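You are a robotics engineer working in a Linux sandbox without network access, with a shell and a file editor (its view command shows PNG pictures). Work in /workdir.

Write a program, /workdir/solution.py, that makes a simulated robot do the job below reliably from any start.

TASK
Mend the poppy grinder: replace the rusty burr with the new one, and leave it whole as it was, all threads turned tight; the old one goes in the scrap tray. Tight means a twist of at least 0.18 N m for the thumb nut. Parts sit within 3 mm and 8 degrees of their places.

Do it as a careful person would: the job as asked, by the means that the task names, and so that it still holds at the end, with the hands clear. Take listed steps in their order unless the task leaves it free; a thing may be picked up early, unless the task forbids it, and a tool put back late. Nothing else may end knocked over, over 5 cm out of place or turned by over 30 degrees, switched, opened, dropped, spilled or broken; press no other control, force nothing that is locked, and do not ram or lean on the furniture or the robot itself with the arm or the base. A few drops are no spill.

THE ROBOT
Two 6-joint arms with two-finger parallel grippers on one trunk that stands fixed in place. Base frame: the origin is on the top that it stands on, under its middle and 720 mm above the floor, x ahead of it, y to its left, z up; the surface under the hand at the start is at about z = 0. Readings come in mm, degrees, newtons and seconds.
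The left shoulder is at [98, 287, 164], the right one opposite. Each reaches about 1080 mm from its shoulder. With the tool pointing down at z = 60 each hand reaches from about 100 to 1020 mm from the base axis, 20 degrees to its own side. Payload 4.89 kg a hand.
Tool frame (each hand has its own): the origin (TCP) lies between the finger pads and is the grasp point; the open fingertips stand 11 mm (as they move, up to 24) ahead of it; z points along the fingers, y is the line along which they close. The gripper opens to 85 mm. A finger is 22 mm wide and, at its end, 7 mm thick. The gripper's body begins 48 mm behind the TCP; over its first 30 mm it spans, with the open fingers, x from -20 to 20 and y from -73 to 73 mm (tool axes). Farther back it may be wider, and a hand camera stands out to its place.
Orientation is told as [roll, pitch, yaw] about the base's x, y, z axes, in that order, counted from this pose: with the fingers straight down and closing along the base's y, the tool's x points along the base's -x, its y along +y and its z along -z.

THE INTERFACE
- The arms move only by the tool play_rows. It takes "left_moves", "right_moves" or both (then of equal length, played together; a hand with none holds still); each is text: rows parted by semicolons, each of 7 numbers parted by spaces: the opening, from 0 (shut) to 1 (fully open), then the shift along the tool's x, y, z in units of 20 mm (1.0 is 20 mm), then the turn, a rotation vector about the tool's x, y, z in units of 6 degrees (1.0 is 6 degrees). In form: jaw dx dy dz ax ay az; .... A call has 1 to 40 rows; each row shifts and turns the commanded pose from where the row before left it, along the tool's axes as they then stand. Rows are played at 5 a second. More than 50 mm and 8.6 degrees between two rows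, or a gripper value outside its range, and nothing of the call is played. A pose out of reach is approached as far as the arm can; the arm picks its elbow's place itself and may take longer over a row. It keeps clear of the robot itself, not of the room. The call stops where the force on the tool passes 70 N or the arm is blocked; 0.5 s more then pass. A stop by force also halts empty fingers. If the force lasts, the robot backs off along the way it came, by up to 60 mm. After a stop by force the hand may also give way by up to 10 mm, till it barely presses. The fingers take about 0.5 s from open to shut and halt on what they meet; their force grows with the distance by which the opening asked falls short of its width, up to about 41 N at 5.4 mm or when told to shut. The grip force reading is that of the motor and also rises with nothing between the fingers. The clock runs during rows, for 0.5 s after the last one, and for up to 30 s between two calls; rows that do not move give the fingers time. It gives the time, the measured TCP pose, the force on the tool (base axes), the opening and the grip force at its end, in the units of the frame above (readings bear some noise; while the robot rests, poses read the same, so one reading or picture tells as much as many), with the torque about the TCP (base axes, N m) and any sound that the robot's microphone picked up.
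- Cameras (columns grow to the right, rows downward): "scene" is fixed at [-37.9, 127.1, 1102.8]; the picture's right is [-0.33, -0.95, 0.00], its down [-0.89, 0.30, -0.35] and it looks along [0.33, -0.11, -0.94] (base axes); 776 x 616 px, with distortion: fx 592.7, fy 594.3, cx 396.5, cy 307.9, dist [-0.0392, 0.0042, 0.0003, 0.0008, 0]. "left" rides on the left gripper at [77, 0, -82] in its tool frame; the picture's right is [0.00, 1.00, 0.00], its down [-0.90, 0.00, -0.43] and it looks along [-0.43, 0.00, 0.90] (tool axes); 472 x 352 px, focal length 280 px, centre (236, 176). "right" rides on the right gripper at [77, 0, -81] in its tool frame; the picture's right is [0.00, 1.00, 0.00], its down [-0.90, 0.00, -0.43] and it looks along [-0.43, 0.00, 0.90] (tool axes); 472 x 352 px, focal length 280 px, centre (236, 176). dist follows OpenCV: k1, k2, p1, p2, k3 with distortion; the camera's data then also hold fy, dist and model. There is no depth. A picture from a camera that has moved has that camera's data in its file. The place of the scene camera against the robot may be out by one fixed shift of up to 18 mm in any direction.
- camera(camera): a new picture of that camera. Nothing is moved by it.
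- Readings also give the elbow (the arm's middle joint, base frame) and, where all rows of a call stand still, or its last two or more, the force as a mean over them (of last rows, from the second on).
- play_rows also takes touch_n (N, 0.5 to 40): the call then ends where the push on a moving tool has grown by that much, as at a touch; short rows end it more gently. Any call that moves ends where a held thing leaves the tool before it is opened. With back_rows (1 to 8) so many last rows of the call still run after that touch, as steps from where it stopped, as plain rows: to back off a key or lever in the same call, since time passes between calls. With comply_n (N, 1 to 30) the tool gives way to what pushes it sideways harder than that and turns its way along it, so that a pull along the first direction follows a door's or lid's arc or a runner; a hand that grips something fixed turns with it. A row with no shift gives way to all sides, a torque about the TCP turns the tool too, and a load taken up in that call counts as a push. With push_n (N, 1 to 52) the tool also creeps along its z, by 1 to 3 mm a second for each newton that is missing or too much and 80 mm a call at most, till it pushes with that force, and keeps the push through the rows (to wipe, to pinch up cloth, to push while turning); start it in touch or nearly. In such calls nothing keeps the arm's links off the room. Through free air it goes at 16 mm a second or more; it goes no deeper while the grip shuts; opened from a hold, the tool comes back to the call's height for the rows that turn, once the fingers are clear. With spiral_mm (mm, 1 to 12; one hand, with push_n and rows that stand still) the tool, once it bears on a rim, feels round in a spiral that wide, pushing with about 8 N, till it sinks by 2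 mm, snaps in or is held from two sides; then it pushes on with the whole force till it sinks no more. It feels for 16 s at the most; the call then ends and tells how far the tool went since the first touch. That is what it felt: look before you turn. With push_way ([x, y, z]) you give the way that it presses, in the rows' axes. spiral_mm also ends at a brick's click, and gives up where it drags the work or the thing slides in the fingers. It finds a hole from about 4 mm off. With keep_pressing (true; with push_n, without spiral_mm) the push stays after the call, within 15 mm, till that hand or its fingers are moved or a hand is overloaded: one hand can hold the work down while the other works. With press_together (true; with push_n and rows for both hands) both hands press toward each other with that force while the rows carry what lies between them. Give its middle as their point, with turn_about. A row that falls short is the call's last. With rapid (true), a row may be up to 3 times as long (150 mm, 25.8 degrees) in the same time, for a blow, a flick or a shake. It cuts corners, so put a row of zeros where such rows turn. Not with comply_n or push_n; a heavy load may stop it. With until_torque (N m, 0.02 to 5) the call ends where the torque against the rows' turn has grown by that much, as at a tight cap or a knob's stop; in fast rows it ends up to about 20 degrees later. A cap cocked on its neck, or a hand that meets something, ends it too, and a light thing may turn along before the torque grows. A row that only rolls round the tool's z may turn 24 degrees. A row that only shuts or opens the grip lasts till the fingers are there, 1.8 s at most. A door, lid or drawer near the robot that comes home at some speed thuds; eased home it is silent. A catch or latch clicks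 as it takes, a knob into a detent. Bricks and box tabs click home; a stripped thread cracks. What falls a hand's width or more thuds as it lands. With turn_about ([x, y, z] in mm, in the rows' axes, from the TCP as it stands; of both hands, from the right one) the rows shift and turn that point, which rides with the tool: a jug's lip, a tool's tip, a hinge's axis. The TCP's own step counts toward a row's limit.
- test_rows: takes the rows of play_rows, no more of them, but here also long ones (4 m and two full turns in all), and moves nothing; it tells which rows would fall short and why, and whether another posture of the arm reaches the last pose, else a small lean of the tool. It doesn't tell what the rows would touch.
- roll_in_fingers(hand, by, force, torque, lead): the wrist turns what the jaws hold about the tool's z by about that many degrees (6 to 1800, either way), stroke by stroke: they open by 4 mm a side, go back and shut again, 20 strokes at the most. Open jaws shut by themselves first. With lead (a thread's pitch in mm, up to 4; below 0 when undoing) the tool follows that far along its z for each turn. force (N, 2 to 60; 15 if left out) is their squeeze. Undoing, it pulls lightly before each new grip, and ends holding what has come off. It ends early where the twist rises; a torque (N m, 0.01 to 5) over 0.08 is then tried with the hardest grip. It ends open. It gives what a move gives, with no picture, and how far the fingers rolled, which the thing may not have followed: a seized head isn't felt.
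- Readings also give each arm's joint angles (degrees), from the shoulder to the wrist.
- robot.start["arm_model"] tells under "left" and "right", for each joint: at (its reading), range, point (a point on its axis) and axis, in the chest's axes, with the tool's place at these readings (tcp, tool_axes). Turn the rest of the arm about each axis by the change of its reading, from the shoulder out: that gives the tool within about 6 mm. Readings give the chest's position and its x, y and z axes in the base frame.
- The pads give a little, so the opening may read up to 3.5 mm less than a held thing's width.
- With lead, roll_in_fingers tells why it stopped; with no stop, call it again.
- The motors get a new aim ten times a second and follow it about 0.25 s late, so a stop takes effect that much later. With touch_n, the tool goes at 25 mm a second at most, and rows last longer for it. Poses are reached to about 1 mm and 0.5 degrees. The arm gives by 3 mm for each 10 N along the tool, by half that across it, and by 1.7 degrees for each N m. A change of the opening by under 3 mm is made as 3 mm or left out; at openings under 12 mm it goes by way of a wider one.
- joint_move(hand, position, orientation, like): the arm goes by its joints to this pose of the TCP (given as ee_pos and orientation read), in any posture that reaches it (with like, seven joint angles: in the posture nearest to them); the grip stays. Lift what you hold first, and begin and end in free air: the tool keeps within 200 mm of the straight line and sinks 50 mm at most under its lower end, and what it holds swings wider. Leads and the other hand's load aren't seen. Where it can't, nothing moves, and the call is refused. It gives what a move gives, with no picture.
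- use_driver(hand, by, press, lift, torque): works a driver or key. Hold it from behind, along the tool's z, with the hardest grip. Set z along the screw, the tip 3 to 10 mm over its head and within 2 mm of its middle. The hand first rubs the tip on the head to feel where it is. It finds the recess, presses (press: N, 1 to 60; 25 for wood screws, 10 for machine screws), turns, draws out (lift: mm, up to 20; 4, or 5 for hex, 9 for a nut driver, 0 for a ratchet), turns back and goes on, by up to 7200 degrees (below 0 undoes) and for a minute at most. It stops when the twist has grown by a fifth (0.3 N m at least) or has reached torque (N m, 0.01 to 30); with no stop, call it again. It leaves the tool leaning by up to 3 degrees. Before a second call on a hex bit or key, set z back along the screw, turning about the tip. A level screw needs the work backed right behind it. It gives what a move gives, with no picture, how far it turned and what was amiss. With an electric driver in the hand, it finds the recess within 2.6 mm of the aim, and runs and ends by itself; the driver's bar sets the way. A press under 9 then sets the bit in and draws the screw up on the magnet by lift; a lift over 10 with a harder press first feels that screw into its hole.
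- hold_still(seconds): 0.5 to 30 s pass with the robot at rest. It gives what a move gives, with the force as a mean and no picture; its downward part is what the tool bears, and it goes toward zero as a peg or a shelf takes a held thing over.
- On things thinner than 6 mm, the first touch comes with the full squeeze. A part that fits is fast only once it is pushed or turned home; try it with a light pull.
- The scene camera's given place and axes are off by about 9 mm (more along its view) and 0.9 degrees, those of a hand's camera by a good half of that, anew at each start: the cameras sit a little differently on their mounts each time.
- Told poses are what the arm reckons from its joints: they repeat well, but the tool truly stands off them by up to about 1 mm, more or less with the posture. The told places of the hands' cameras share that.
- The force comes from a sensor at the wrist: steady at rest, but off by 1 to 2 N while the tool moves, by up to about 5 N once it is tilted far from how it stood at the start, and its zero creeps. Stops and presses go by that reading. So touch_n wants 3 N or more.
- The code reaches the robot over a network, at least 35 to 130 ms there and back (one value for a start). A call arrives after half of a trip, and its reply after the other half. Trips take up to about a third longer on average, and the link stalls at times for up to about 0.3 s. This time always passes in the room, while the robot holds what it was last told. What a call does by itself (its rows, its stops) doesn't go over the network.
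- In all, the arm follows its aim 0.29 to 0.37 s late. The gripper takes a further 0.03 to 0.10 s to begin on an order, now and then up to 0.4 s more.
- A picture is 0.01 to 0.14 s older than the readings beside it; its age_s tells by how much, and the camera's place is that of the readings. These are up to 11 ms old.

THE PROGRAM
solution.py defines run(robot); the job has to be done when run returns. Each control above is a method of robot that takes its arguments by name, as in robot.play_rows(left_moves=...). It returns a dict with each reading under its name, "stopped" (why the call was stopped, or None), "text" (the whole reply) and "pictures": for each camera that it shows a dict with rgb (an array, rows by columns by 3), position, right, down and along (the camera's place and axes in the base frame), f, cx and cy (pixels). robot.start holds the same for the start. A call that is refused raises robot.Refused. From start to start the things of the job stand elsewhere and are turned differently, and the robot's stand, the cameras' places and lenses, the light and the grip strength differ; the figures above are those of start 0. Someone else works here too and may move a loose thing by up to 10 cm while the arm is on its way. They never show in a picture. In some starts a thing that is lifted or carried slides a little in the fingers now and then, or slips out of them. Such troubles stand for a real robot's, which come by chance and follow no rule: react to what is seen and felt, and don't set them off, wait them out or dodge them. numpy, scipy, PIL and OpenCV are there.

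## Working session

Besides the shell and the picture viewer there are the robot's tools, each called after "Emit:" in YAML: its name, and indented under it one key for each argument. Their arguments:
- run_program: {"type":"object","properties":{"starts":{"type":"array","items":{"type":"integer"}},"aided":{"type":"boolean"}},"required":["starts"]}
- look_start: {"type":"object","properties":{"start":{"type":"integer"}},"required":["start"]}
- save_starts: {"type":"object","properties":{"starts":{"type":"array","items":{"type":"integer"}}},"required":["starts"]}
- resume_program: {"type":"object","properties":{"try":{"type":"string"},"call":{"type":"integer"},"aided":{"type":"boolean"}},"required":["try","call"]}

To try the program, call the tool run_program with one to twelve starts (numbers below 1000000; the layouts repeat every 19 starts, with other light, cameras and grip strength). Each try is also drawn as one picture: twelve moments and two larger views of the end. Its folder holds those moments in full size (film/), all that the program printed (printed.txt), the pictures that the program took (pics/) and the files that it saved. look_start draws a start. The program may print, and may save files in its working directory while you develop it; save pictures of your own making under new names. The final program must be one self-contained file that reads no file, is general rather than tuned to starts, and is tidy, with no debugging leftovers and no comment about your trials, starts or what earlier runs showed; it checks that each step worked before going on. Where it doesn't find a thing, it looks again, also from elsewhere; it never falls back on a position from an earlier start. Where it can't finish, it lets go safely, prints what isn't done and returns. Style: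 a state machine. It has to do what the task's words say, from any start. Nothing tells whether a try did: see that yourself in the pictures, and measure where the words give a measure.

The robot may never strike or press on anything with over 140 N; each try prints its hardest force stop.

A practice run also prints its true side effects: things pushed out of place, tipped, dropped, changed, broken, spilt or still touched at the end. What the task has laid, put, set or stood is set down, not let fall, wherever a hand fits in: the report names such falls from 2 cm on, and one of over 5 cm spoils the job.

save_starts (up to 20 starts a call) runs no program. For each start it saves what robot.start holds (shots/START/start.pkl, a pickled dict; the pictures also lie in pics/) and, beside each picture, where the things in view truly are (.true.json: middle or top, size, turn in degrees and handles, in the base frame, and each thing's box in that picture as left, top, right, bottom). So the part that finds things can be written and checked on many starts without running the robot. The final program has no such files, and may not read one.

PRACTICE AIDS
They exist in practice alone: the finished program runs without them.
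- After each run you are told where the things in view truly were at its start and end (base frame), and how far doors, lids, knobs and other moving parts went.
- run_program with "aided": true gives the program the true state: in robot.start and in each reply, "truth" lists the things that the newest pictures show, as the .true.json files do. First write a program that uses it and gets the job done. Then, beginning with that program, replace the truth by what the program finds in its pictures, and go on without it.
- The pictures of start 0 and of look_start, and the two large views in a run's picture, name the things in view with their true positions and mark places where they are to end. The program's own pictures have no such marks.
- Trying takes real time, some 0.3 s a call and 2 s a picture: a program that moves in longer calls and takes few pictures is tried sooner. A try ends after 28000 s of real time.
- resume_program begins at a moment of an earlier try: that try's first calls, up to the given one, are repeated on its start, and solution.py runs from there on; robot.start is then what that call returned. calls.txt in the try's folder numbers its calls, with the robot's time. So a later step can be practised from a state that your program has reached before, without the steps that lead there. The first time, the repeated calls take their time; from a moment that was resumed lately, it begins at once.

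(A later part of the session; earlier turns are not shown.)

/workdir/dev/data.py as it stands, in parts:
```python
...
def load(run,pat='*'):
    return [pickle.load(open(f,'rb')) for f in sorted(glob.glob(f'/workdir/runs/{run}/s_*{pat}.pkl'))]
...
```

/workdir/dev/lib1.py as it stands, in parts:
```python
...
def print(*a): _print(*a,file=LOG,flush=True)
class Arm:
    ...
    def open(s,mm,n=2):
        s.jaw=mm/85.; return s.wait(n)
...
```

```bash
cd /workdir && cat src/55_plans.py src/58_worker.py
```

```text
# --------------------------------------------------------------------------
# Planning: where to look from, how to grip, where to put things down
# --------------------------------------------------------------------------

CLEARANCE = 20.0        # by so much the fingers open wider than what they take
PAD_DEPTH = 8.5         # how far behind the fingertips a fallen part is pinched
DETOUR = 70.0           # the cost of a grasp that only takes a part to a better place


class Obstacles:
    """Convex pieces, taken as upright prisms."""

    def __init__(self, hulls):
        self.walls = [ConvexHull(hull[:, :2], qhull_options="QJ").equations for hull in hulls]
        self.bottoms, self.tops = np.array([(hull[:, 2].min(), hull[:, 2].max()) for hull in hulls]).T

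    def distances(self, points):
        return np.stack([(points[..., :2] @ walls[:, :2].T + walls[:, 2]).max(-1)
                         for walls in self.walls], -1)

    def room(self, points, under=False):
        """How far a cloud of points keeps from what is beside it and, unless under, over it."""
        beside = points[..., 2:] < self.tops + 0.5
        if under:
            beside &= points[..., 2:] > self.bottoms - 3
        return np.where(beside, self.distances(points), 200).min((-1, -2))

    def rise(self, points, margin):
        """How far the points have to rise to be over everything within the margin."""
        return np.where(self.distances(points) < margin, self.tops - points[..., 2:], -200).max()


class Grasp(NamedTuple):
    hand: Pose
    width: float
    lean: float = 0.0           # the hand's, for setting the part down
    ready: bool = True          # whether the part can go where it belongs when it is held so
    cost: float = 0.0
    spare: float = CLEARANCE
    aside: np.ndarray = np.zeros(3)     # the hand comes down so far off, and then moves in


def into_reach(arm, pose, pivot):
    """The pose, leaned outward about the pivot as far as it takes; None if that doesn't help."""
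    hinge = np.cross(unit(at_height(pivot - arm.base, 0)), EZ)
    leaned = (Pose(pivot, rotation(hinge * lean)) @ Pose(-pivot) @ pose for lean in range(0, 31, 5))
    return next(filter(arm.reaches, leaned), None)


def viewpoint(arm, cloud, obstacles, place, height, yaw, ahead):
    """A pose with a free view of a place that lies so far ahead, turned as near to yaw as may be."""
    def merit(pose):
        sight = np.linspace(place + 12 * EZ, pose(CAMERA), 16)
        return min(obstacles.room(sight), 20) - 0.1 * abs(wrap(pose.yaw - yaw)) - pose.tilt

    poses = [standing(at_height(place, height) - ahead * towards(yaw + turn), yaw + turn)
             for turn in range(0, 360, 30)]
    poses = [raised(pose, max(0, obstacles.rise(pose(cloud), 10) + 10)) for pose in poses]
    poses = [pose for pose in (into_reach(arm, pose, place) for pose in poses) if pose]
    return max(poses, key=merit, default=None)


def upright_grasps(part, pose):
    """Grasps from straight above of a part that stands on its underside."""
    level = standing(pose.p, pose.yaw)
    for turn in range(0, 360, min(part.period, 180) or 15):
        ready = part.period < 360 or turn == 0
        yield Grasp(level @ standing((0, 0, part.grip), part.twist + turn), part.width,
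                    ready=ready, cost=0 if ready else 15)


def pinching(point, R, width):
    """The pose in which a hand that is turned by R has this point between its pads."""
    return Pose(point, R) @ Pose((0, 0, fingertip(width) - PAD_DEPTH))


def leaning_grasps(part, pose, scrap):
    """Grasps by the handle. A swing about the line of closing then sets the part upright, or on
    its side if it lies upside down; failing that, it is only moved."""
    ways = range(0, 360, 30) if pose.slant < 8 else heading(pose.axis) + np.array([0, 180])
    for way in ways:
        tilt = math.degrees(math.atan2(pose.axis @ towards(way), pose.axis[2]))
        swing = tilt if abs(tilt) < 135 else 90
        for lean in range(-60, 61, 5 if pose.tilt >= 8 else 20):
            hand = pinching(pose(part.handle), about_z(way) @ rotation(EY * lean), part.girth)
            for after, cost in [(lean, 20)] if scrap else [(lean - swing, 20), (lean, DETOUR)]:
                if -38 <= after <= 56:
                    yield Grasp(hand, part.girth, after, scrap, cost + (lean ** 2 + 2 * after ** 2) / 300)


def makeshift_grasps(part, pose, scrap):
    """Grasps by the part's other faces, which only serve to move it."""
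    for point, across, width in part.pinches:
        for line in (pose.R @ across, -pose.R @ across):
            slope = 90 - angle_between(line, EZ)
            for lean in range(-35, 56, 15) if abs(slope) < 25 else ():
                R = about_z(heading(line) - 90) @ rotation(EX * slope) @ rotation(EY * lean)
                yield Grasp(pinching(pose(point), R, width), width, lean, scrap,
                            DETOUR + 5 + lean ** 2 / 100)


def cramped_grasps(grasps, way_out, scrap):
    """The same grasps for where room is short: opened less, with the pads' edges, from aside."""
    more = [grasp._replace(spare=9, cost=grasp.cost + 12) for grasp in grasps]
    more += [grasp._replace(hand=grasp.hand @ Pose(shift * EX), ready=scrap, cost=grasp.cost + 20)
             for grasp in grasps + more for shift in (-6, 6)]
    aside = way_out + 8 * unit(way_out) + 4 * EZ
    return more + [grasp._replace(aside=aside, cost=grasp.cost + 10) for grasp in grasps + more
                   if way_out.any() and abs(grasp.hand.R[:, 1] @ aside) < grasp.spare / 3]


def plan_grasp(arm, bench, part, pose, dearest=math.inf):
    """The best way to take a loose part that lies in this pose; None if there is none."""
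    scrap, hopper = part is bench.old_burr, bench.in_hopper(part, pose)
    grasps = [*leaning_grasps(part, pose, scrap), *makeshift_grasps(part, pose, scrap)]
    if pose.tilt < 4:
        grasps += upright_grasps(part, pose)
    grasps += cramped_grasps(grasps, bench.way_out(part, pose), scrap)
    obstacles = Obstacles(bench.hulls([part], POST if hopper else ALL) + bench.no_go())
    best, best_merit = None, -math.inf
    for grasp in sorted(grasps, key=lambda grasp: grasp.cost):
        if 12 - grasp.cost < best_merit or grasp.cost >= dearest:
            break
        points = grasp.hand(np.vstack([hand_points(round(grasp.width + extra))
                                       for extra in (0, grasp.spare)]))
        sunk = max(0, np.max(bench.ground(points, part, hopper) + 0.8 - points[:, 2]))
        hand, points = raised(grasp.hand, sunk), points + sunk * EZ
        if sunk > 9.5 or not all(map(arm.reaches, (hand, raised(Pose(grasp.aside) @ hand, 35)))):
            continue
        room = obstacles.room(points + grasp.aside)
        if grasp.aside.any():
            room = min(room, *(obstacles.room(points + u * grasp.aside, True) for u in (0, 0.5)))
        merit = (min(room, 12) - grasp.cost - sunk - 0.02 * abs(arm.twist(hand) - arm.twist(arm.aim))
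                 - 0.03 * bench.beyond_board(points).max())
        if room > 2 and merit > best_merit:
            best, best_merit = grasp._replace(hand=hand), merit
    return best


def landing(part, hold, lean, yaw, place):
    """The hand's pose in which the part that it holds rests with its middle over the place."""
    rest = part.shape.resting(about_z(yaw) @ rotation(EY * lean) @ hold.R)
    return Pose(place) @ rest @ hold.inverse()


def can_go_on(arm, bench, part, pose):
    """Whether a part that is set down in this pose can be taken again to some purpose."""
    if pose.tilt > 25:
        return plan_grasp(arm, bench, part, pose, DETOUR) is not None
    grasp = plan_grasp(arm, bench, part, standing(at_height(pose.p, BOARD_TOP), pose.yaw), 1)
    return grasp is not None


def plan_parking(arm, bench, part, hold, grasp):
    """The hand's pose for setting a part down on a free spot, well inside the board."""
    obstacles = Obstacles(bench.hulls() + bench.no_go() + bench.bumps)
    spots = grid(bench.board((0, 80, BOARD_TOP)), 220, 12)
    spots = spots[bench.on_board(spots, 20)]
    pieces = np.array([hull.mean(0) for hull in part.shape.hulls])
    options = []
    for yaw in range(0, 360, 30):
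        hand = landing(part, hold, grasp.lean, yaw, (0, 0, 0))
        points = (hand @ hold)(pieces) * [1, 1, 0] + spots[:, None]
        sideways = np.abs(bench.board.inverse()(points)[..., 0]).max(1)
        merits = (np.minimum(obstacles.room(points), 44) - 0.2 * sideways
                  - 0.7 * np.maximum(bench.beyond_board(points).max(1), -45)
                  - 0.02 * abs(arm.twist(Pose(spots.mean(0)) @ hand)))
        options += [(merits[k], Pose(spots[k]) @ hand) for k in np.argsort(-merits)[:120]]
    cloud = hand_points(round(grasp.width + CLEARANCE))
    for _, hand in sorted(options, key=lambda option: -option[0]):
        if (arm.reaches(raised(hand, 40))
                and obstacles.room(hand(np.vstack([cloud, hold(part.shape.corners)]))) > 10
                and can_go_on(arm, bench, part, hand @ hold)):
            return hand
    raise Stuck(f"there is no free spot for the {part.name}")


def plan_scrapping(arm, bench, hold, grasp, floor):
    """The hand's pose for setting the rusty burr down on this point of the tray's floor."""
    obstacles = Obstacles(bench.hulls())
    cloud = np.vstack([hand_points(round(grasp.width + CLEARANCE)), hold(bench.old_burr.shape.corners)])
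    hands = (into_reach(arm, raised(landing(bench.old_burr, hold, grasp.lean, yaw, floor), 30), floor)
             for yaw in range(0, 360, 20))
    hands = [raised(hand, -30) for hand in hands if hand]
    if not hands:
        raise Stuck("the scrap tray is out of reach")
    return max(hands, key=lambda hand: min(obstacles.room(hand(cloud)), 12) - hand.tilt
               - 0.02 * abs(arm.twist(hand) - arm.twist(arm.aim)))


# --------------------------------------------------------------------------
# Skills of the working arm
# --------------------------------------------------------------------------

HEADROOM = 14.0
SEARCH_HEIGHT = 300.0
SEARCH_PLACES = [(0, 130), (-200, 130), (-200, -30), (180, -30), (160, 150), (0, -110), (0, 270),
                 (350, 0), (-350, 60), (230, -200), (-230, -200), (-230, 300)]


class Worker:
    """The right arm and its camera. load is the part that it carries, hold its pose in the hand."""

    def __init__(self, robot, bench):
        self.robot, self.bench, self.arm = robot, bench, Arm(robot, "right")
        self.load = self.grasp = self.hold = None

    @property
    def load_pose(self):
        return self.arm.hand @ self.hold

    def over_post(self, z):
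        return at_height(self.bench.grinder.p, z)

    def cloud(self, opening):
        """Points all through the hand and its load, in the hand's frame."""
        if self.load:
            return np.vstack([hand_points(round(self.grasp.width)), self.hold(self.load.shape.corners)])
        return hand_points(round(opening))

    def travel(self, goal, opening=60.0):
        """Up, across over all that stands in the way, and down. An empty hand opens on the way."""
        arm, cloud = self.arm, self.cloud(max(opening, self.arm.opening))
        obstacles = Obstacles(self.bench.hulls())
        arm.take_bearings()
        level = max(pose.p[2] + obstacles.rise(pose(cloud), 24) + HEADROOM
                    for pose in [arm.aim, *arm.path(arm.aim, goal)])
        if level > arm.aim.p[2]:
            arm.rise(level - arm.aim.p[2], 20)
        if not self.load:
            arm.open(opening, 0)
        arm.to(raised(goal, max(0, level - goal.p[2]))).to(goal, 25).wait(1).play()

    # Looking

    def look(self):
        picture = self.robot.camera(camera="right")["pictures"]["right"]
        hand = self.arm.hand
        return View(picture, hand, [hand(box) for box in finger_boxes(self.arm.gap)], self.bench.lens)

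    def look_for(self, thing, place, height, yaw, ahead=0.0):
        """A view of the place where the thing may be; None if there is nowhere to look from."""
        obstacles = Obstacles(self.bench.hulls(but=[thing, self.bench.tray]) + self.bench.no_go())
        pose = viewpoint(self.arm, self.cloud(FULL_OPENING), obstacles, place, height, yaw, ahead)
        if pose is None:
            return None
        self.travel(pose, FULL_OPENING)
        view = self.look()
        if self.load:
            return view.without([self.load_pose(hull) for hull in self.load.shape.hulls])
        return view

    def look_closely(self, thing, place, yaw):
        return self.look_for(thing, place, 92 + 0.45 * thing.shape.size, yaw)

    def recognise(self, thing, view, place):
        """Note the thing's pose if the view shows it at the place."""
        found = self.bench.spot(thing, view, place, 25) if view else None
        if credible(found):
            thing.note(found.pose)
        return credible(found)

    def guesses(self, thing):
        """Places where the thing may be: where it last was, then what is seen of it from higher up."""
        bench = self.bench
        places = [bench.board((x, y, 0)) for x, y in SEARCH_PLACES]
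        if thing.last_place is not None:
            yield thing.last_place
            places = [thing.last_place, *places]
            places.sort(key=lambda place: apart(place, thing.last_place))
        looks = [(place, SEARCH_HEIGHT, 170) for place in places]
        if thing.falls:
            looks.insert(1, (self.over_post(70), 160, HOPPER))
        for turn in (0, 110, -110):
            for place, height, radius in looks:
                yaw = self.arm.stance(Pose(place))[0] + turn
                view = self.look_for(thing, place, height, yaw, sight_ahead(height - place[2]))
                found = bench.spot(thing, view, place, radius) if view else None
                if found and found.score > 0.42:
                    yield thing.middle(found.pose)

    def close_views(self, thing):
        """Close views that seem to show a loose thing; its pose is noted for each."""
        for place in self.guesses(thing):
            view = self.look_closely(thing, place, self.arm.aim.yaw)
            if self.recognise(thing, view, place):
                yield view
            thing.pose = None
        raise Stuck(f"the {thing.name} is nowhere to be seen")

    def locate(self, thing):
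        """Find a loose thing. Gives the close view that shows it."""
        return next(self.close_views(thing))

    def measure(self, part):
        """Find a loose part, and make sure of it and of its pose from a second side."""
        for first in self.close_views(part):
            way = -1 if self.arm.twist(first.hand) > 0 else 1
            for turn in (80, 160):
                second = self.look_closely(part, part.last_place, first.hand.yaw + way * turn)
                found = self.bench.refine(part, part.pose, [first, second or first])
                if credible(found) and found.weakest > 0.36:
                    part.note(found.pose)
                    return

    def view_post(self, yaw, height=160):
        self.travel(standing(self.over_post(height), yaw), 50)
        return self.look()

    def find_grinder_again(self):
        """Follow the grinder, should it have been shifted on its board. Gives that shift."""
        bench, last = self.bench, self.bench.grinder
        views = [self.view_post(last.yaw + turn, 200) for turn in (90, 180)]
        found = bench.spot_grinder(bench.body, views, last.p, 110, last.yaw + np.arange(-40, 41, 8))
        if not credible(found):
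            raise Trouble("the grinder is not where it was")
        if apart(found.pose.p, last.p) > 1.2 or abs(wrap(found.pose.yaw - last.yaw)) > 1.5:
            bench.grinder = standing(at_height(found.pose.p, 0), found.pose.yaw)
        return bench.grinder @ last.inverse()

    def see_on_post(self, part, yaw):
        """The part's pose if it is seen on the post, else None. yaw is the crank's."""
        for turn in (180, 100):
            found = self.bench.spot_on_post(part, self.view_post(yaw + turn), yaw)
            if credible(found):
                return found.pose
        return None

    # Gripping and carrying

    def grips(self, width):
        return abs(self.arm.gap - width) < 2.2

    def reach_for(self, part, grasp):
        """Bring the open fingers down round the part."""
        arm, beside = self.arm, Pose(grasp.aside) @ grasp.hand
        self.travel(raised(beside, 35), grasp.width + grasp.spare)
        arm.go_exactly(raised(beside, 30))
        arm.rise(-30, 5)
        if grasp.aside.any():
            arm.shift(-grasp.aside, 5)
        if arm.wait(1).play(touch_n=7):
            raise Trouble(f"the fingers met something on their way to the {part.name}")

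    def grip(self, part, grasp):
        arm = self.arm
        self.reach_for(part, grasp)
        arm.close().play()
        if part.period == 60 and 1.2 < arm.gap - grasp.width < 3.5 and grasp.width == part.width:
            arm.open(grasp.width + 10, 1).roll(-math.copysign(25, arm.twist(arm.aim))).close().play()
        if not self.grips(grasp.width):
            raise Trouble(f"the fingers missed the {part.name}")
        self.take(part, grasp)

    def take(self, part, grasp):
        self.load, self.grasp, self.hold = part, grasp, grasp.hand.inverse() @ part.pose
        part.pose = None

    def check_hold(self):
        """Make sure that the load is still there, and see how it now sits between the pads."""
        if not self.grips(self.grasp.width):
            raise Trouble(f"the {self.load.name} has slipped")
        found = self.bench.spot_in_hand(self.load, self.look(), self.hold)
        if found.support.edges > 0.4:
            self.hold = self.arm.hand.inverse() @ found.pose

    def release(self):
        part, self.load = self.load, None
        part.note(self.load_pose)
        self.arm.open(self.grasp.width + CLEARANCE).rise(35, 12).play()

    def set_down(self, hand, ground):
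        """Lower the load from over this pose till it stands on the ground there, and let go."""
        self.travel(raised(hand, 28))
        self.check_hold()
        corners = self.load.shape.corners
        self.arm.rise(ground + 12 - self.load_pose(corners)[:, 2].min(), 12).play()
        touched = self.arm.rise(-32, 4).play(touch_n=4)
        if not touched or self.load_pose(corners)[:, 2].min() > ground + 10:
            self.bench.bumps.append(self.load_pose(corners))
            raise Trouble(f"there is no firm ground for the {self.load.name} there")
        self.release()

    # Work at the post

    def slide_down_post(self, slack):
        """Lower the load along the post, feeling for its hole where it catches."""
        arm, part = self.arm, self.load
        for attempt in range(6):
            arm.rise(part.seat - 5 - self.load_pose.p[2], 3).play(touch_n=5)
            if self.load_pose.p[2] > part.seat + slack and attempt:
                self.check_hold()
            if self.load_pose.p[2] < part.seat + slack:
                return
            if part is self.bench.crank and attempt % 2:
                sweep, hub = 6 * attempt, self.load_pose.p
                arm.wait(2).orbit(hub, sweep, 4).orbit(hub, -2 * sweep, 4).orbit(hub, sweep, 4)
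                arm.play(push_n=5)
            else:
                arm.wait(5).play(push_n=6, spiral_mm=4)
        raise Trouble(f"the {part.name} won't go down the post")

    def nut_grasp(self, twist):
        nut = self.bench.nut
        hand = self.arm.twisted(self.over_post(nut.pose.p[2] + nut.grip), twist)
        return Grasp(hand, nut.width, ready=False)

    def regrip_nut(self, twist):
        """Open, roll the wrist back to this twist and take the nut on the post again."""
        grasp = self.nut_grasp(twist)
        self.arm.open(grasp.width + 14, 1).to(grasp.hand).close().play()
        if not self.grips(grasp.width):
            raise Trouble("the fingers missed the thumb nut")

    def pull_is_resisted(self):
        """Pull lightly on what the fingers hold; if it doesn't come, ease off again."""
        arm = self.arm
        arm.rise(3.5).wait(2).play()
        resisted = arm.aim.p[2] - arm.hand.p[2] > 1.6
        if resisted:
            arm.rise(-3.5)
        return resisted
```

```bash
cd /workdir && cat src/60_job.py; cat dev/wrap.py dev/inject.py dev/plan_hop.py
```

```text
# --------------------------------------------------------------------------
# The job, as a state machine
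# --------------------------------------------------------------------------

OVERVIEWS = [(200, 70, 0), (380, 70, 0), (220, -40, -35), (220, 130, 45)]     # x, y, yaw
OVERVIEW_HEIGHT = 390.0
GRINDER_VIEWS = [(-30, 230), (150, 200), (60, 160), (-60, 160), (-150, 165)]  # twist, height
STROKE = 2 * WRIST_RANGE
THREAD_START = 7.4          # so far over its seat the nut meets the thread
TORQUE = 0.28               # N m; well over the 0.18 that count as tight
PATIENCE = 16               # troubles, before the job is given up
MISHAPS = (ArithmeticError, LookupError, RuntimeError, ValueError, cv2.error)   # of the numerics


class State(Enum):
    CHOOSE = auto()
    MAKE_ROOM = auto()
    SURVEY = auto()
    UNSCREW = auto()
    TAKE_OFF = auto()
    FETCH = auto()
    PUT_ASIDE = auto()
    SCRAP = auto()
    MOUNT = auto()
    START_THREAD = auto()
    SCREW_DOWN = auto()
    TIGHTEN = auto()
    INSPECT = auto()
    RECOVER = auto()
    TAKE_STOCK = auto()
    GIVE_UP = auto()
    END = auto()


class Job:
    """Each state is the method of its name, and gives the next state."""

    def __init__(self, robot):
        self.bench = bench = Bench()
        self.worker = Worker(robot, bench)
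        self.arm, self.idle_arm = self.worker.arm, Arm(robot, "left")
        self.wanted = [bench.new_burr, bench.crank, bench.collar, bench.nut]
        self.stack = []             # the parts on the post, from below
        self.amiss = set()          # those of them that have to be put on again
        self.strays = []            # dropped parts, to be picked up before anything else
        self.part = None            # the part being worked on
        self.crank_turn = None      # how the crank was turned against the grinder at first
        self.room_made = self.scrapped = self.tight = False
        self.post_in_doubt = self.crank_in_way = False

    @property
    def crank_yaw(self):
        return self.bench.grinder.yaw + self.crank_turn

    def run(self):
        state, troubles = State.CHOOSE, 0
        while state is not State.END:
            try:
                state = getattr(self, state.name.lower())()
            except Stuck as reason:
                print(f"{state.name}: {reason}")
                state = State.GIVE_UP
            except (Trouble, *MISHAPS) as trouble:
                troubles += 1
                print(f"{state.name}: {trouble}")
                state = State.RECOVER if troubles < PATIENCE else State.GIVE_UP

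    def is_sound(self, stack):
        return stack == self.wanted[:len(stack)] and not self.amiss and not self.strays

    def choose(self):
        bench, worker = self.bench, self.worker
        if not self.room_made:
            return State.MAKE_ROOM
        if self.crank_turn is None:
            return State.SURVEY
        if worker.load:
            if worker.load is bench.old_burr:
                return State.SCRAP
            is_next = self.is_sound([*self.stack, worker.load])
            return State.MOUNT if worker.grasp.ready and is_next else State.PUT_ASIDE
        if self.post_in_doubt:
            return State.TAKE_STOCK
        if self.strays and not (self.crank_in_way and bench.crank in self.stack):
            self.part = self.strays[-1]
            return State.FETCH
        if not self.is_sound(self.stack):
            self.part = self.stack[-1]
            return State.UNSCREW if self.part is bench.nut else State.TAKE_OFF
        if not self.scrapped or self.stack != self.wanted:
            self.part = self.wanted[len(self.stack)] if self.scrapped else bench.old_burr
            return State.FETCH
        self.part = bench.nut
        return State.INSPECT if self.tight else State.SCREW_DOWN

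    # Getting ready

    def make_room(self):
        """Swing the left arm out and back, away from the bench."""
        arm = self.idle_arm
        start, end = arm.aim, 132.0
        way, radius = heading(start.p - arm.base), apart(start.p, arm.base)
        for u in np.linspace(0, 1, 2 + int(abs(end - way) / 4.8))[1:]:
            p = arm.base + (radius + u * (540 - radius)) * towards(way + u * (end - way))
            z = start.p[2] + min(1, 3 * u) * (400 - start.p[2])
            arm.to(standing(at_height(p, z), start.yaw + u * (end - way)), 49)
        arm.play()
        self.room_made = True
        return State.CHOOSE

    def survey(self):
        """Find the grinder, the tray and the new burr, and learn how the camera sits."""
        bench, worker = self.bench, self.worker
        for x, y, yaw in OVERVIEWS:
            self.arm.to(standing((x, y, OVERVIEW_HEIGHT), yaw)).wait(1).play()
            overview = worker.look()
            middle = vec(x, y, 0) + sight_ahead(OVERVIEW_HEIGHT) * towards(yaw)
            found = bench.spot_grinder(bench.whole, [overview], middle, 330, range(0, 360, 8))
            if credible(found) and self.measure_grinder(found.pose, overview):
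                break
        else:
            raise Stuck("the grinder is nowhere to be seen")
        bench.learn_colour_cast(overview)
        self.stack = [bench.old_burr, bench.crank, bench.collar, bench.nut]
        seen = worker.see_on_post(bench.crank, bench.grinder.yaw) or bench.grinder
        for part in self.stack:
            part.note(standing(worker.over_post(part.seat), seen.yaw))
        overview = overview.zoomed(1)
        for thing in (bench.tray, bench.new_burr):
            found = bench.spot(thing, overview, bench.board((0, 75, 0)), 330)
            if credible(found):
                thing.note(found.pose)
            else:
                worker.locate(thing)
        self.crank_turn = wrap(seen.yaw - bench.grinder.yaw)
        return State.CHOOSE

    def measure_grinder(self, pose, overview):
        """Look at the grinder from all round, and fit it and the camera's seat to those views."""
        bench, arm = self.bench, self.arm
        bench.lens.offset = Pose()
        pose, views = standing(at_height(pose.p, 0), pose.yaw), [overview]
        for twist, height in GRINDER_VIEWS:
            goal = arm.twisted(at_height(pose.p, height), twist)
            if arm.reaches(goal):
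                arm.to(goal).wait(1).play()
                views.append(self.worker.look())
                pose = calibrate(bench.whole, pose, views, bench.lens)
        bench.board = bench.grinder = standing(at_height(pose.p, 0), pose.yaw)
        return len(views) > 3 and credible(sighting(bench.whole, pose, views))

    # Taking apart

    def unscrew(self):
        """Turn the nut up its thread, stroke by stroke, till it can be lifted off."""
        worker, nut = self.worker, self.bench.nut
        lead = PITCH * STROKE / 360
        self.tight = False
        worker.reach_for(nut, worker.nut_grasp(-WRIST_RANGE))
        for _ in range(12):
            worker.regrip_nut(-WRIST_RANGE)
            rise = min(lead, nut.seat + THREAD_START + 1 - nut.pose.p[2])
            nut.note(raised(nut.pose, rise))
            self.arm.roll(STROKE).rise(rise)
            if not worker.pull_is_resisted():
                worker.take(nut, worker.nut_grasp(WRIST_RANGE))
                return self.lift_off()
        raise Trouble("the thumb nut won't come off")

    def take_off(self):
        bench, worker, part = self.bench, self.worker, self.part
        if part is bench.crank:
            part.note(worker.see_on_post(part, part.pose.yaw) or part.pose)
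            self.stack[0].note(standing(self.stack[0].pose.p, part.pose.yaw))
        z = part.pose.p[2] if part.pose.p[2] > part.seat + 3.5 else part.seat
        across = (bench.crank.pose.yaw if bench.crank in self.stack else self.crank_yaw) + 180
        grasps = [grasp for grasp in upright_grasps(part, standing(worker.over_post(z), part.pose.yaw))
                  if self.arm.reaches(grasp.hand)]
        worker.grip(part, min(grasps, key=lambda grasp: abs(wrap(grasp.hand.yaw - across))))
        return self.lift_off()

    def lift_off(self):
        """Draw the top part, which is in the fingers, straight up off the post."""
        self.amiss.discard(self.stack.pop())
        way = POST_TOP + HEADROOM - self.worker.load_pose.p[2]
        self.arm.rise(10, 4).rise(max(way - 10, 0), 13).wait(1).play()
        self.worker.check_hold()
        return State.CHOOSE

    # Loose parts

    def fetch(self):
        bench, worker, part = self.bench, self.worker, self.part
        worker.measure(part)
        grasp = plan_grasp(self.arm, bench, part, part.pose)
        others = [stray for stray in self.strays if stray is not part]
        if grasp is None and part is bench.old_burr and bench.is_scrapped():
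            self.strays, self.scrapped = others, True
            return State.CHOOSE
        self.crank_in_way = bench.crank in self.stack and (
            bench.in_hopper(part, part.pose) or grasp is None and bench.from_post(part.pose.p) < 170)
        if self.crank_in_way:
            self.strays = [*others, part]
            return State.CHOOSE
        if grasp is None:
            raise Trouble(f"there is no way to grip the {part.name} where it lies")
        way_out = bench.way_out(part, part.pose)
        worker.grip(part, grasp)
        self.strays = others
        self.arm.rise(10, 5).shift(way_out, 8).rise(5).wait(1).play()
        worker.check_hold()
        return State.CHOOSE

    def put_aside(self):
        worker, part = self.worker, self.worker.load
        worker.set_down(plan_parking(self.arm, self.bench, part, worker.hold, worker.grasp), BOARD_TOP)
        if not worker.recognise(part, worker.look_closely(part, part.last_place, self.arm.aim.yaw),
                                part.last_place):
            worker.measure(part)
        return State.CHOOSE

    def scrap(self):
        bench, worker = self.bench, self.worker
        worker.locate(bench.tray)
        floor = bench.tray.pose((0, 0, TRAY_FLOOR))
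        if not bench.on_board(floor, 30):
            floor += 8 * unit(at_height(bench.board((0, 75, 0)) - floor, 0))
        worker.set_down(plan_scrapping(self.arm, bench, worker.hold, worker.grasp, floor), floor[2])
        self.check_tray()
        return State.CHOOSE

    def check_tray(self):
        bench, worker = self.bench, self.worker
        view = worker.locate(bench.tray)
        if not worker.recognise(bench.old_burr, view, bench.tray.last_place):
            worker.measure(bench.old_burr)
        self.scrapped = bench.is_scrapped()

    # Putting together

    def lined_up(self, z):
        """The hand's pose in which its load is over the post at this height, turned to fit."""
        bench, part, hold = self.bench, self.worker.load, self.worker.hold
        point = self.worker.over_post(z)
        if hold.tilt < 2.5:
            hold = standing(hold.p, hold.yaw)
        if part is bench.nut:
            yaw = self.arm.twisted(point, WRIST_RANGE - 1).yaw + hold.yaw
        else:
            yaw = self.crank_yaw + 180 + hold.yaw
        if part.period:
            flats = self.stack[0].pose.yaw if self.stack else self.crank_yaw
            yaw += wrap(flats - yaw, 60)
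        return standing(point, yaw) @ hold.inverse()

    def mount(self):
        bench, worker, arm, part = self.bench, self.worker, self.arm, self.worker.load
        worker.travel(self.lined_up(POST_TOP + HEADROOM))
        worker.check_hold()
        if worker.hold.tilt > 9:
            raise Trouble(f"the {part.name} sits askew in the fingers")
        arm.go_exactly(self.lined_up(POST_TOP + 7), worker.hold.p)
        worker.slide_down_post(THREAD_START + 2 if part is bench.nut else 8.5)
        if part is bench.nut:
            return State.START_THREAD
        error = wrap(self.crank_yaw - worker.load_pose.yaw)
        if part is bench.crank and abs(error) > 1.5:
            arm.orbit(worker.load_pose.p, error, 4).wait(1).play()
        worker.release()
        self.stack.append(part)
        seen = worker.see_on_post(part, self.crank_yaw)
        if seen and seen.p[2] > part.seat + 5:
            part.note(seen)
            self.amiss.add(part)
        else:
            part.note(standing(worker.over_post(part.seat), part.pose.yaw))
        return State.CHOOSE

    def start_thread(self):
        """Turn the nut in under a light push, till a pull shows that the thread has caught."""
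        worker, arm, nut = self.worker, self.arm, self.bench.nut
        for _ in range(3):
            start, axis = arm.aim, worker.load_pose.p
            arm.rise(-1.5).orbit(axis, 4 - STROKE).play(until_torque=0.15)
            if worker.pull_is_resisted():
                worker.load = None
                nut.note(Pose(worker.over_post(nut.seat + THREAD_START - PITCH)))
                self.stack.append(nut)
                return State.SCREW_DOWN
            arm.to(raised(start, 2)).play()
            arm.rise(-8, 2).play(touch_n=4)
            arm.wait(5).play(push_n=6, spiral_mm=3)
        raise Trouble("the thumb nut doesn't catch the thread")

    def screw_down(self):
        """Run the nut down till it meets the collar."""
        worker, arm, nut = self.worker, self.arm, self.bench.nut
        if not worker.grips(nut.width):
            worker.reach_for(nut, worker.nut_grasp(WRIST_RANGE))
        for _ in range(11):
            worker.regrip_nut(WRIST_RANGE)
            met = arm.roll(-STROKE).play(until_torque=0.12)
            turned = WRIST_RANGE - arm.twist(arm.hand)
            nut.note(Pose(worker.over_post(max(nut.seat, nut.pose.p[2] - PITCH * turned / 360))))
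            if met and nut.pose.p[2] < nut.seat + 2.5:
                return State.TIGHTEN
            if met and turned < 45:
                break
        self.amiss.add(nut)
        raise Trouble("the thumb nut doesn't run down its thread")

    def tighten(self):
        """Turn the nut on till the wrist feels the twist that is aimed at."""
        arm, grasp = self.arm, self.worker.nut_grasp(100)
        arm.open(grasp.width + 14, 1).to(grasp.hand).wait(1).play()
        if not arm.twist_tight(TORQUE, PITCH):
            raise Trouble("the thumb nut isn't tight yet")
        arm.open(grasp.width + CLEARANCE).rise(35, 12).play()
        self.tight = True
        return State.CHOOSE

    def inspect(self):
        """Look the finished work over; what is wrong is done again."""
        bench, worker = self.bench, self.worker
        self.follow_grinder()
        crank, nut = (worker.see_on_post(part, self.crank_yaw) for part in (bench.crank, bench.nut))
        if nut is None or abs(nut.p[2] - bench.nut.seat) > 2.8:
            self.amiss.add(bench.nut)
        if crank and abs(wrap(crank.yaw - self.crank_yaw)) > 6.5:
            self.amiss.add(bench.crank)
        self.check_tray()
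        if self.amiss or not self.scrapped:
            raise Trouble("the work doesn't pass")
        self.withdraw()
        print(f"Done: the new burr is in, the thumb nut is tightened to {TORQUE} N m"
              " and the rusty burr is in the scrap tray.")
        return State.END

    # When things go wrong

    def recover(self):
        """Get clear, with the load if that is still held and comes freely."""
        worker, arm = self.worker, self.arm
        self.post_in_doubt |= self.near_post()
        if worker.load and worker.grips(worker.grasp.width):
            way = POST_TOP + HEADROOM - worker.load_pose.p[2] if self.near_post() else 25
            if not arm.rise(max(way, 5), 5).play(touch_n=20):
                return State.PUT_ASIDE
        if worker.load:
            worker.load.last_place = at_height(worker.load.middle(worker.load_pose), 30)
            worker.load, self.post_in_doubt = None, True
        arm.open(max(arm.gap + CLEARANCE, 45)).rise(max(5, min(70, 180 - arm.aim.p[2])), 15).play()
        return State.CHOOSE

    def take_stock(self):
        """See where the grinder stands, and what has become of the part last worked on."""
        part = self.part
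        self.follow_grinder()
        if part not in self.strays and (part.pose is None or part in self.stack):
            seen = self.worker.see_on_post(part, self.crank_yaw)
            if seen is None:
                self.find_dropped(part)
            else:
                part.note(seen)
                if part not in self.stack:
                    self.stack.append(part)
                    self.amiss.add(part)
        self.post_in_doubt = False
        return State.CHOOSE

    def find_dropped(self, part):
        """Find a part that has fallen, and what it may have knocked against."""
        bench, worker = self.bench, self.worker
        self.stack = [other for other in self.stack if other is not part]
        self.amiss.discard(part)
        self.strays.append(part)
        part.pose = None
        worker.measure(part)
        for thing in bench.things:
            if (thing not in [part, *self.stack] and thing.pose is not None
                    and apart(thing.last_place, part.last_place) < 90 + thing.shape.size):
                worker.locate(thing)

    def follow_grinder(self):
        shift = self.worker.find_grinder_again()
        for part in self.stack:
            part.note(shift @ part.pose)

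    def near_post(self):
        return self.crank_turn is not None and apart(self.arm.hand.p, self.bench.grinder.p) < 60

    def withdraw(self):
        """Leave the hand open, high over the board."""
        place = self.bench.board((0, 75, 280))
        self.worker.travel(self.arm.twisted(place, 0), FULL_OPENING)

    def give_up(self):
        """Set down what is held, get clear, and tell what isn't done."""
        bench, worker, arm = self.bench, self.worker, self.arm
        with suppress(Trouble, Stuck, *MISHAPS):
            if worker.load:
                worker.set_down(plan_parking(arm, bench, worker.load, worker.hold, worker.grasp),
                                BOARD_TOP)
        with suppress(Trouble):
            if worker.load:
                arm.rise(-arm.aim.p[2], 5).play(touch_n=5)
            arm.open(arm.gap + CLEARANCE).rise(max(5, 220 - arm.aim.p[2]), 15).play()
        undone = [f"the {part.name} is not in its place" for part in self.wanted
                  if part not in self.stack or part in self.amiss or bench.old_burr in self.stack]
        undone += ["the thumb nut is not tightened"] * (not self.tight)
        undone += ["the rusty burr is not in the scrap tray"] * (not self.scrapped)
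        print("Not done: " + "; ".join(undone or ["the last check"]) + ".")
        return State.END


def run(robot):
    Job(robot).run()


# ---- dev wrapper ----
import pickle, time, traceback, builtins
LOG = open('log.txt', 'w')
def log(*a): builtins.print(*a, file=LOG, flush=True)
def print(*a): builtins.print(*a); log('!!', *a)
SHORT = {'thumb nut':'nut','thrust collar':'collar','poppy grinder crank':'crank','rusty burr':'old','new burr':'new','scrap tray':'tray'}
MINE = {'thumb nut':'nut','collar':'collar','crank':'crank','rusty burr':'old','new burr':'new','scrap tray':'tray'}
TRUTH, DEV = {}, dict(n=0, shots=0, state='')
def f1(v): return ' '.join('%.1f' % x for x in np.ravel(v))
class Proxy:
    def __init__(s, r): s._r = r; s.start = r.start; s.Refused = r.Refused
    def __getattr__(s, name):
        def call(**k):
            r = getattr(s._r, name)(**k); DEV['n'] += 1
            if name == 'camera':
                DEV['truth'] = r.get('truth')
                for t in r.get('truth') or []:
                    if t['name'] in SHORT and 'centre' in t:
                        n = SHORT[t['name']]; o = TRUTH.get(n); TRUTH[n] = t
                        if not o or np.abs(np.subtract(o['centre'], t['centre'])).max() > 1.5 or abs(o['tilt'] - t['tilt']) > 1 or (n == 'crank' and o['yaw'] != t['yaw']):
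                            log('        #', n, f1(t['centre']), 'yaw', t['yaw'], 'tilt', t['tilt'], t['foot_top_z'])
            else:
                h = 'left' if 'left_moves' in k else 'right'
                opt = ','.join('%s=%s' % (a, b) for a, b in k.items() if 'moves' not in a)
                rows = k.get(h + '_moves', '').count(';') + 1
                log('%3d %5.1f r%-2d' % (DEV['n'], r['t'], rows), f1(r[h+'_ee_pos']), '|', f1(r[h+'_orientation']), '| F', f1(r[h+'_wrist_force']), '| Tz', r[h+'_wrist_torque'][2], '| g', r[h+'_finger_gap'], opt, (r['stopped'] or '').split('): ')[-1][:40], r.get('sound', ''), r.get('the right tool went since the first touch', ''))
            return r
        return call
def _err(thing, pose):
    t = TRUTH.get(MINE[thing.name])
    if not t or pose is None: return ''
    return 'err ' + f1(thing.middle(pose) - t['centre']) + (' dyaw %.1f' % wrap(pose.yaw - t['yaw'], thing.period) if thing.period else '')
def _show(name):
    old = getattr(Bench, name)
    def new(self, thing, *a):
        t0 = time.process_time()
        found = old(thing, *a) if name == 'spot_in_hand' else old(self, thing, *a)
        if found is None: log('      ', name, thing.name, 'None')
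        else: log('      ', name, thing.name, f1(found.pose.p), 'yaw %.1f tilt %.1f' % (found.pose.yaw, found.pose.tilt), 's %.2f e %.2f c %.2f v %.2f' % (found.score, *found.support), _err(thing, found.pose), '%.1fs' % (time.process_time() - t0))
        return found
    setattr(Bench, name, new)
for _n in ('spot', 'refine', 'spot_on_post', 'spot_in_hand'): _show(_n)
_grip = Worker.grip
def _grip2(self, part, g):
    if g.cost: log('       grasp', part.name, 'w %.0f lean %.0f->%.0f cost %.0f spare %.0f aside %s' % (g.width, g.hand.tilt, g.lean, g.cost, g.spare, f1(g.aside)))
    return _grip(self, part, g)
Worker.grip = _grip2
_look = Worker.look
def _look2(self):
    v = _look(self); DEV['shots'] += 1; b = self.bench; P = lambda p: None if p is None else (p.p, p.R)
    pic = dict(v.picture); pic['rgb'] = cv2.imencode('.png', pic['rgb'])[1]
    pickle.dump(dict(pic=pic, hand=P(v.hand), gap=self.arm.gap, truth=DEV.get('truth'), state=DEV['state'], grinder=P(b.grinder), board=P(b.board), lens=(P(b.lens.offset), b.lens.gain), poses=[P(t.pose) for t in b.things], load=self.load and self.load.name, hold=P(self.hold)), open('v_%03d.pkl' % DEV['shots'], 'wb'))
    log('%3d   shot %d' % (DEV['n'], DEV['shots']))
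    return v
Worker.look = _look2
def _state(name):
    old = getattr(Job, name)
    def new(self):
        DEV['state'] = name
        if name != 'choose': log('==', name, self.part.name if self.part else '')
        try: r = old(self)
        except (Trouble, Stuck): raise
        except Exception: log('!! EXC', traceback.format_exc()); raise
        if name == 'survey': log('   grinder', f1(self.bench.grinder.p), '%.1f' % self.bench.grinder.yaw, 'crank %.1f' % self.crank_yaw, 'lens', f1(self.bench.lens.offset.p), f1(rotation_vector(self.bench.lens.offset.R)))
        return r
    setattr(Job, name, new)
for _s in State:
    if _s is not State.END: _state(_s.name.lower())
def run(robot):
    try:
        job = Job(Proxy(robot)); DEV['job'] = job
        job.run()
    except Exception:
        log(traceback.format_exc()); raise
    finally:
        builtins.print('cpu %.0f' % time.process_time())


# ---- dev fault injection: drop carried parts ----
_follow, _play, _travel = Arm.follow, Arm.play, Worker.travel
INJ = dict(plan=None, poses=[], armed=False)
def _follow2(self, poses):
    poses = list(poses); INJ['poses'] += poses
    return _follow(self, poses)
def _travel2(self, goal, opening=60.0):
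    if INJ['plan'] is None:
        rng = INJ['rng'] = np.random.default_rng(int(self.robot.start['pictures']['right']['rgb'].sum()) + SALT)
        INJ['plan'] = make_plan(rng); log('   plan', INJ['plan'])
    key = (self.load.name, DEV['state']) if self.load else None
    INJ['armed'] = key in INJ['plan'] and DEV['state'] != 'give_up' and apart(goal.p, self.arm.aim.p) > 60 and key
    try: return _travel(self, goal, opening)
    finally: INJ['armed'] = False
def _play2(self, **options):
    poses, INJ['poses'] = INJ['poses'], []
    if not INJ['armed']: return _play(self, **options)
    mode = INJ['plan'].pop(INJ['armed']); INJ['armed'] = False; rng = INJ['rng']; job = DEV['job']
    d = np.array([apart(p.p, job.bench.grinder.p) for p in poses])
    moving = [k for k in range(1, len(poses) - 1) if np.linalg.norm(poses[k].p - poses[k - 1].p) > 3]
    if mode == 'hopper':
        want = rng.uniform(15, 55); self.rows = []
        far = poses[int(np.argmax(d))]; near = poses[int(np.argmin(d))]
        top = max(p.p[2] for p in poses)
        self.aim = self.hand; self.rise(max(0, top - self.aim.p[2]))
        self.to(Pose(at_height(job.bench.grinder.p + want * unit(at_height(far.p - job.bench.grinder.p, 0)), top), near.R)).wait(1)
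        self.open(self.gap + 12, 2)
    else:
        k = int(rng.choice(moving)); wide = '%.4f' % ((self.gap + 12) / 85)
        self.rows = self.rows[:k] + [' '.join([wide] + r.split()[1:]) for r in self.rows[k:k + 2]]
        self.aim = poses[len(self.rows) - 1]
    self.close(); _play(self); INJ['poses'] = []
    log('   INJECTED', mode)
    self.aim = self.hand
    raise Trouble('injected slip')
Arm.follow, Arm.play, Worker.travel = _follow2, _play2, _travel2
CARRIES = [('thumb nut', 'put_aside'), ('collar', 'put_aside'), ('crank', 'put_aside'), ('rusty burr', 'scrap'),
           ('new burr', 'mount'), ('crank', 'mount'), ('collar', 'mount'), ('thumb nut', 'mount')]
SALT = 1
def make_plan(rng):
    ks = rng.choice(8, 3, replace=False)
    return {CARRIES[k]: mode for k, mode in zip(ks, ('hopper', 'hopper', 'any'))}
```

```bash
cd /workdir && for s in 113 116 118 119 122 123; do echo "=== $s"; grep -n -B4 -m2 "fell short" runs/013_start$s/log.txt | cut -c1-170; done
```

```text
=== 113
131- 84 168.4 r11 113.1 127.9 299.5 | 0.1 0.0 70.6 | F -0.6 0.0 0.2 | Tz 0.01 | g 85.2    
132- 85   shot 28
133-       spot collar 29.5 348.9 12.0 yaw 75.9 tilt 90.0 s 0.54 e 0.28 c 0.99 v 0.89 err -188.0 314.0 -58.0 0.2s
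134- 86 170.8 r10 44.3 316.5 145.6 | 0.0 0.2 70.6 | F 0.2 0.0 0.4 | Tz 0.0 | g 85.2    
135:!! FETCH: the arm fell short of its aim
=== 116
498-315 591.2 r13 99.5 -290.4 300.1 | 0.0 -0.1 -26.1 | F 0.0 -0.1 0.1 | Tz 0.02 | g 85.3    
499-316   shot 115
500-       spot crank None
501-317 593.1 r9  88.5 -288.7 299.6 | -0.2 -0.2 37.1 | F 0.0 -0.4 -0.2 | Tz 0.02 | g 85.3    
502:!! FETCH: the arm fell short of its aim
=== 118
312-195   shot 66
313-       refine new burr 248.7 327.2 22.4 yaw -171.7 tilt 105.0 s 0.59 e 0.68 c 0.50 v 1.00 err -0.4 -0.0 1.0 dyaw 0.3 0.4s
314-       grasp new burr w 24 lean 0->0 cost 70 spare 20 aside 0.0 0.0 0.0
315-196 322.2 r7  219.4 339.9 85.1 | 0.0 0.0 -15.2 | F -0.4 -0.2 0.2 | Tz 0.0 | g 43.2    
316:!! FETCH: the arm fell short of its aim
--
353-220 362.9 r10 31.7 206.0 300.3 | 0.0 0.1 80.1 | F -0.7 -0.9 -0.1 | Tz 0.0 | g 85.2    
354-221   shot 78
355-       spot new burr 13.0 374.6 22.4 yaw 84.3 tilt 105.0 s 0.59 e 0.35 c 1.00 v 1.00 err -211.6 62.2 1.1 dyaw 16.3 0.9s
356-222 365.5 r9  19.7 339.5 170.7 | 0.0 0.3 80.1 | F -0.6 0.0 -0.1 | Tz 0.01 | g 85.2    
357:!! FETCH: the arm fell short of its aim
=== 119
343-216 382.4 r12 64.2 226.1 299.8 | -0.1 -0.1 78.2 | F 0.4 0.1 -0.3 | Tz -0.01 | g 85.2    
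344-217   shot 73
345-       spot new burr 108.6 395.9 22.4 yaw 70.1 tilt 105.0 s 0.61 e 0.40 c 0.97 v 1.00 err -155.3 196.2 -10.9 dyaw -19.9 0.9s
346-218 385.1 r9  93.6 330.7 198.0 | -0.1 0.0 78.1 | F 0.5 0.5 0.6 | Tz -0.01 | g 85.2    
347:!! PUT_ASIDE: the arm fell short of its aim
--
390-246 434.9 r13 63.3 226.9 299.9 | -0.1 -0.2 77.8 | F 0.7 -0.1 -0.1 | Tz 0.0 | g 85.2    
391-247   shot 87
392-       spot new burr 108.0 395.0 22.4 yaw 69.0 tilt 105.0 s 0.64 e 0.44 c 1.00 v 1.00 err -155.5 195.1 -10.9 dyaw -21.0 1.0s
393-248 437.6 r9  92.2 331.1 197.8 | -0.1 -0.1 77.8 | F 0.1 0.5 0.4 | Tz 0.0 | g 85.2    
394:!! FETCH: the arm fell short of its aim
=== 122
414-263 432.9 r10 173.9 152.6 299.9 | -0.2 0.1 65.6 | F 0.7 0.3 -0.1 | Tz -0.01 | g 85.2    
415-264   shot 87
416-       spot thumb nut 111.8 380.2 16.0 yaw -156.2 tilt 90.0 s 0.48 e 0.28 c 0.82 v 0.90 err -168.6 341.0 -58.0 0.4s
417-265 435.3 r10 124.3 314.2 166.2 | -0.3 0.2 65.6 | F 0.5 0.4 0.0 | Tz 0.01 | g 85.2    
418:!! TAKE_STOCK: the arm fell short of its aim
--
484-309 498.3 r10 174.0 152.8 300.8 | 0.1 -0.1 65.7 | F 0.6 0.7 -0.1 | Tz 0.01 | g 85.2    
485-310   shot 109
486-       spot thumb nut 94.4 371.6 16.0 yaw 4.4 tilt 90.0 s 0.46 e 0.28 c 0.77 v 1.00 err -170.5 336.3 -58.0 0.4s
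487-311 500.8 r10 120.3 313.4 164.1 | 0.0 0.2 65.7 | F 0.4 0.4 0.0 | Tz 0.03 | g 85.2    
488:!! FETCH: the arm fell short of its aim
=== 123
311-197   shot 61
312-       refine crank 314.6 220.1 27.2 yaw -159.8 tilt 90.0 s 0.77 e 0.65 c 1.00 v 1.00 err 1.8 -0.1 1.2 dyaw 0.2 0.1s
313-       grasp crank w 22 lean 55->-35 cost 38 spare 20 aside 0.0 0.0 0.0
314-198 399.1 r13 228.3 226.8 82.8 | -4.5 46.8 104.5 | F 1.2 -0.2 -0.3 | Tz -0.08 | g 42.1    
315:!! FETCH: the arm fell short of its aim
--
335-211   shot 67
336-       refine crank 314.8 220.3 27.2 yaw -159.0 tilt 90.0 s 0.79 e 0.68 c 1.00 v 1.00 err 1.9 -0.5 1.2 dyaw 1.0 0.1s
337-       grasp crank w 22 lean 55->-35 cost 38 spare 20 aside 0.0 0.0 0.0
338-212 425.4 r13 228.5 226.0 82.3 | 4.0 46.7 116.3 | F 1.4 -0.4 -0.3 | Tz -0.11 | g 42.8    
339:!! FETCH: the arm fell short of its aim
```

```bash
cd /workdir && python3 -c "
import pickle
s=pickle.load(open('shots/0/start.pkl','rb'))
import numpy as np
np.set_printoptions(suppress=True,precision=1)
for k in ('left','right'):
    m=s['arm_model'][k]; print(k, np.array(m['point']), m['at'])
"; grep -c . runs/013_start119/log.txt; grep -n '^!!\|INJ' runs/013_start119/log.txt | cut -c1-120
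```

```text
left [[ 60.  420.    0. ]
 [ 97.7 287.3   0. ]
 [ 97.7 287.3   0. ]
 [-45.8 382.6 410. ]
 [328.5 489.1 363.1]
 [363.2 366.9 363.1]
 [459.6 394.3 263.3]] [-15.87, -15.28, 0.01, 112.15, 96.98, 89.96, -15.86]
right [[  60.  -420.     0. ]
 [  -3.1 -297.3    0. ]
 [  -3.1 -297.3    0. ]
 [  92.6 -395.3  423.1]
 [ 440.2 -216.5  452.2]
 [ 382.1 -103.6  452.2]
 [ 471.1  -57.8  352.2]] [27.22, 5.44, 0.0, 80.3, 85.75, 89.97, 27.23]
1249
101:   INJECTED hopper
102:!! PUT_ASIDE: injected slip
204:   INJECTED any
205:!! MOUNT: injected slip
347:!! PUT_ASIDE: the arm fell short of its aim
394:!! FETCH: the arm fell short of its aim
441:!! FETCH: the arm fell short of its aim
488:!! FETCH: the arm fell short of its aim
541:!! FETCH: the arm fell short of its aim
618:!! FETCH: the arm fell short of its aim
695:!! FETCH: the arm fell short of its aim
778:!! FETCH: the arm fell short of its aim
855:!! FETCH: the arm fell short of its aim
932:!! FETCH: the arm fell short of its aim
1009:!! FETCH: the arm fell short of its aim
1086:!! FETCH: the arm fell short of its aim
1163:!! FETCH: the arm fell short of its aim
1246:!! FETCH: the arm fell short of its aim
1249:!! Not done: the new burr is not in its place; the crank is not in its place; the collar is not in its place; the t
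```

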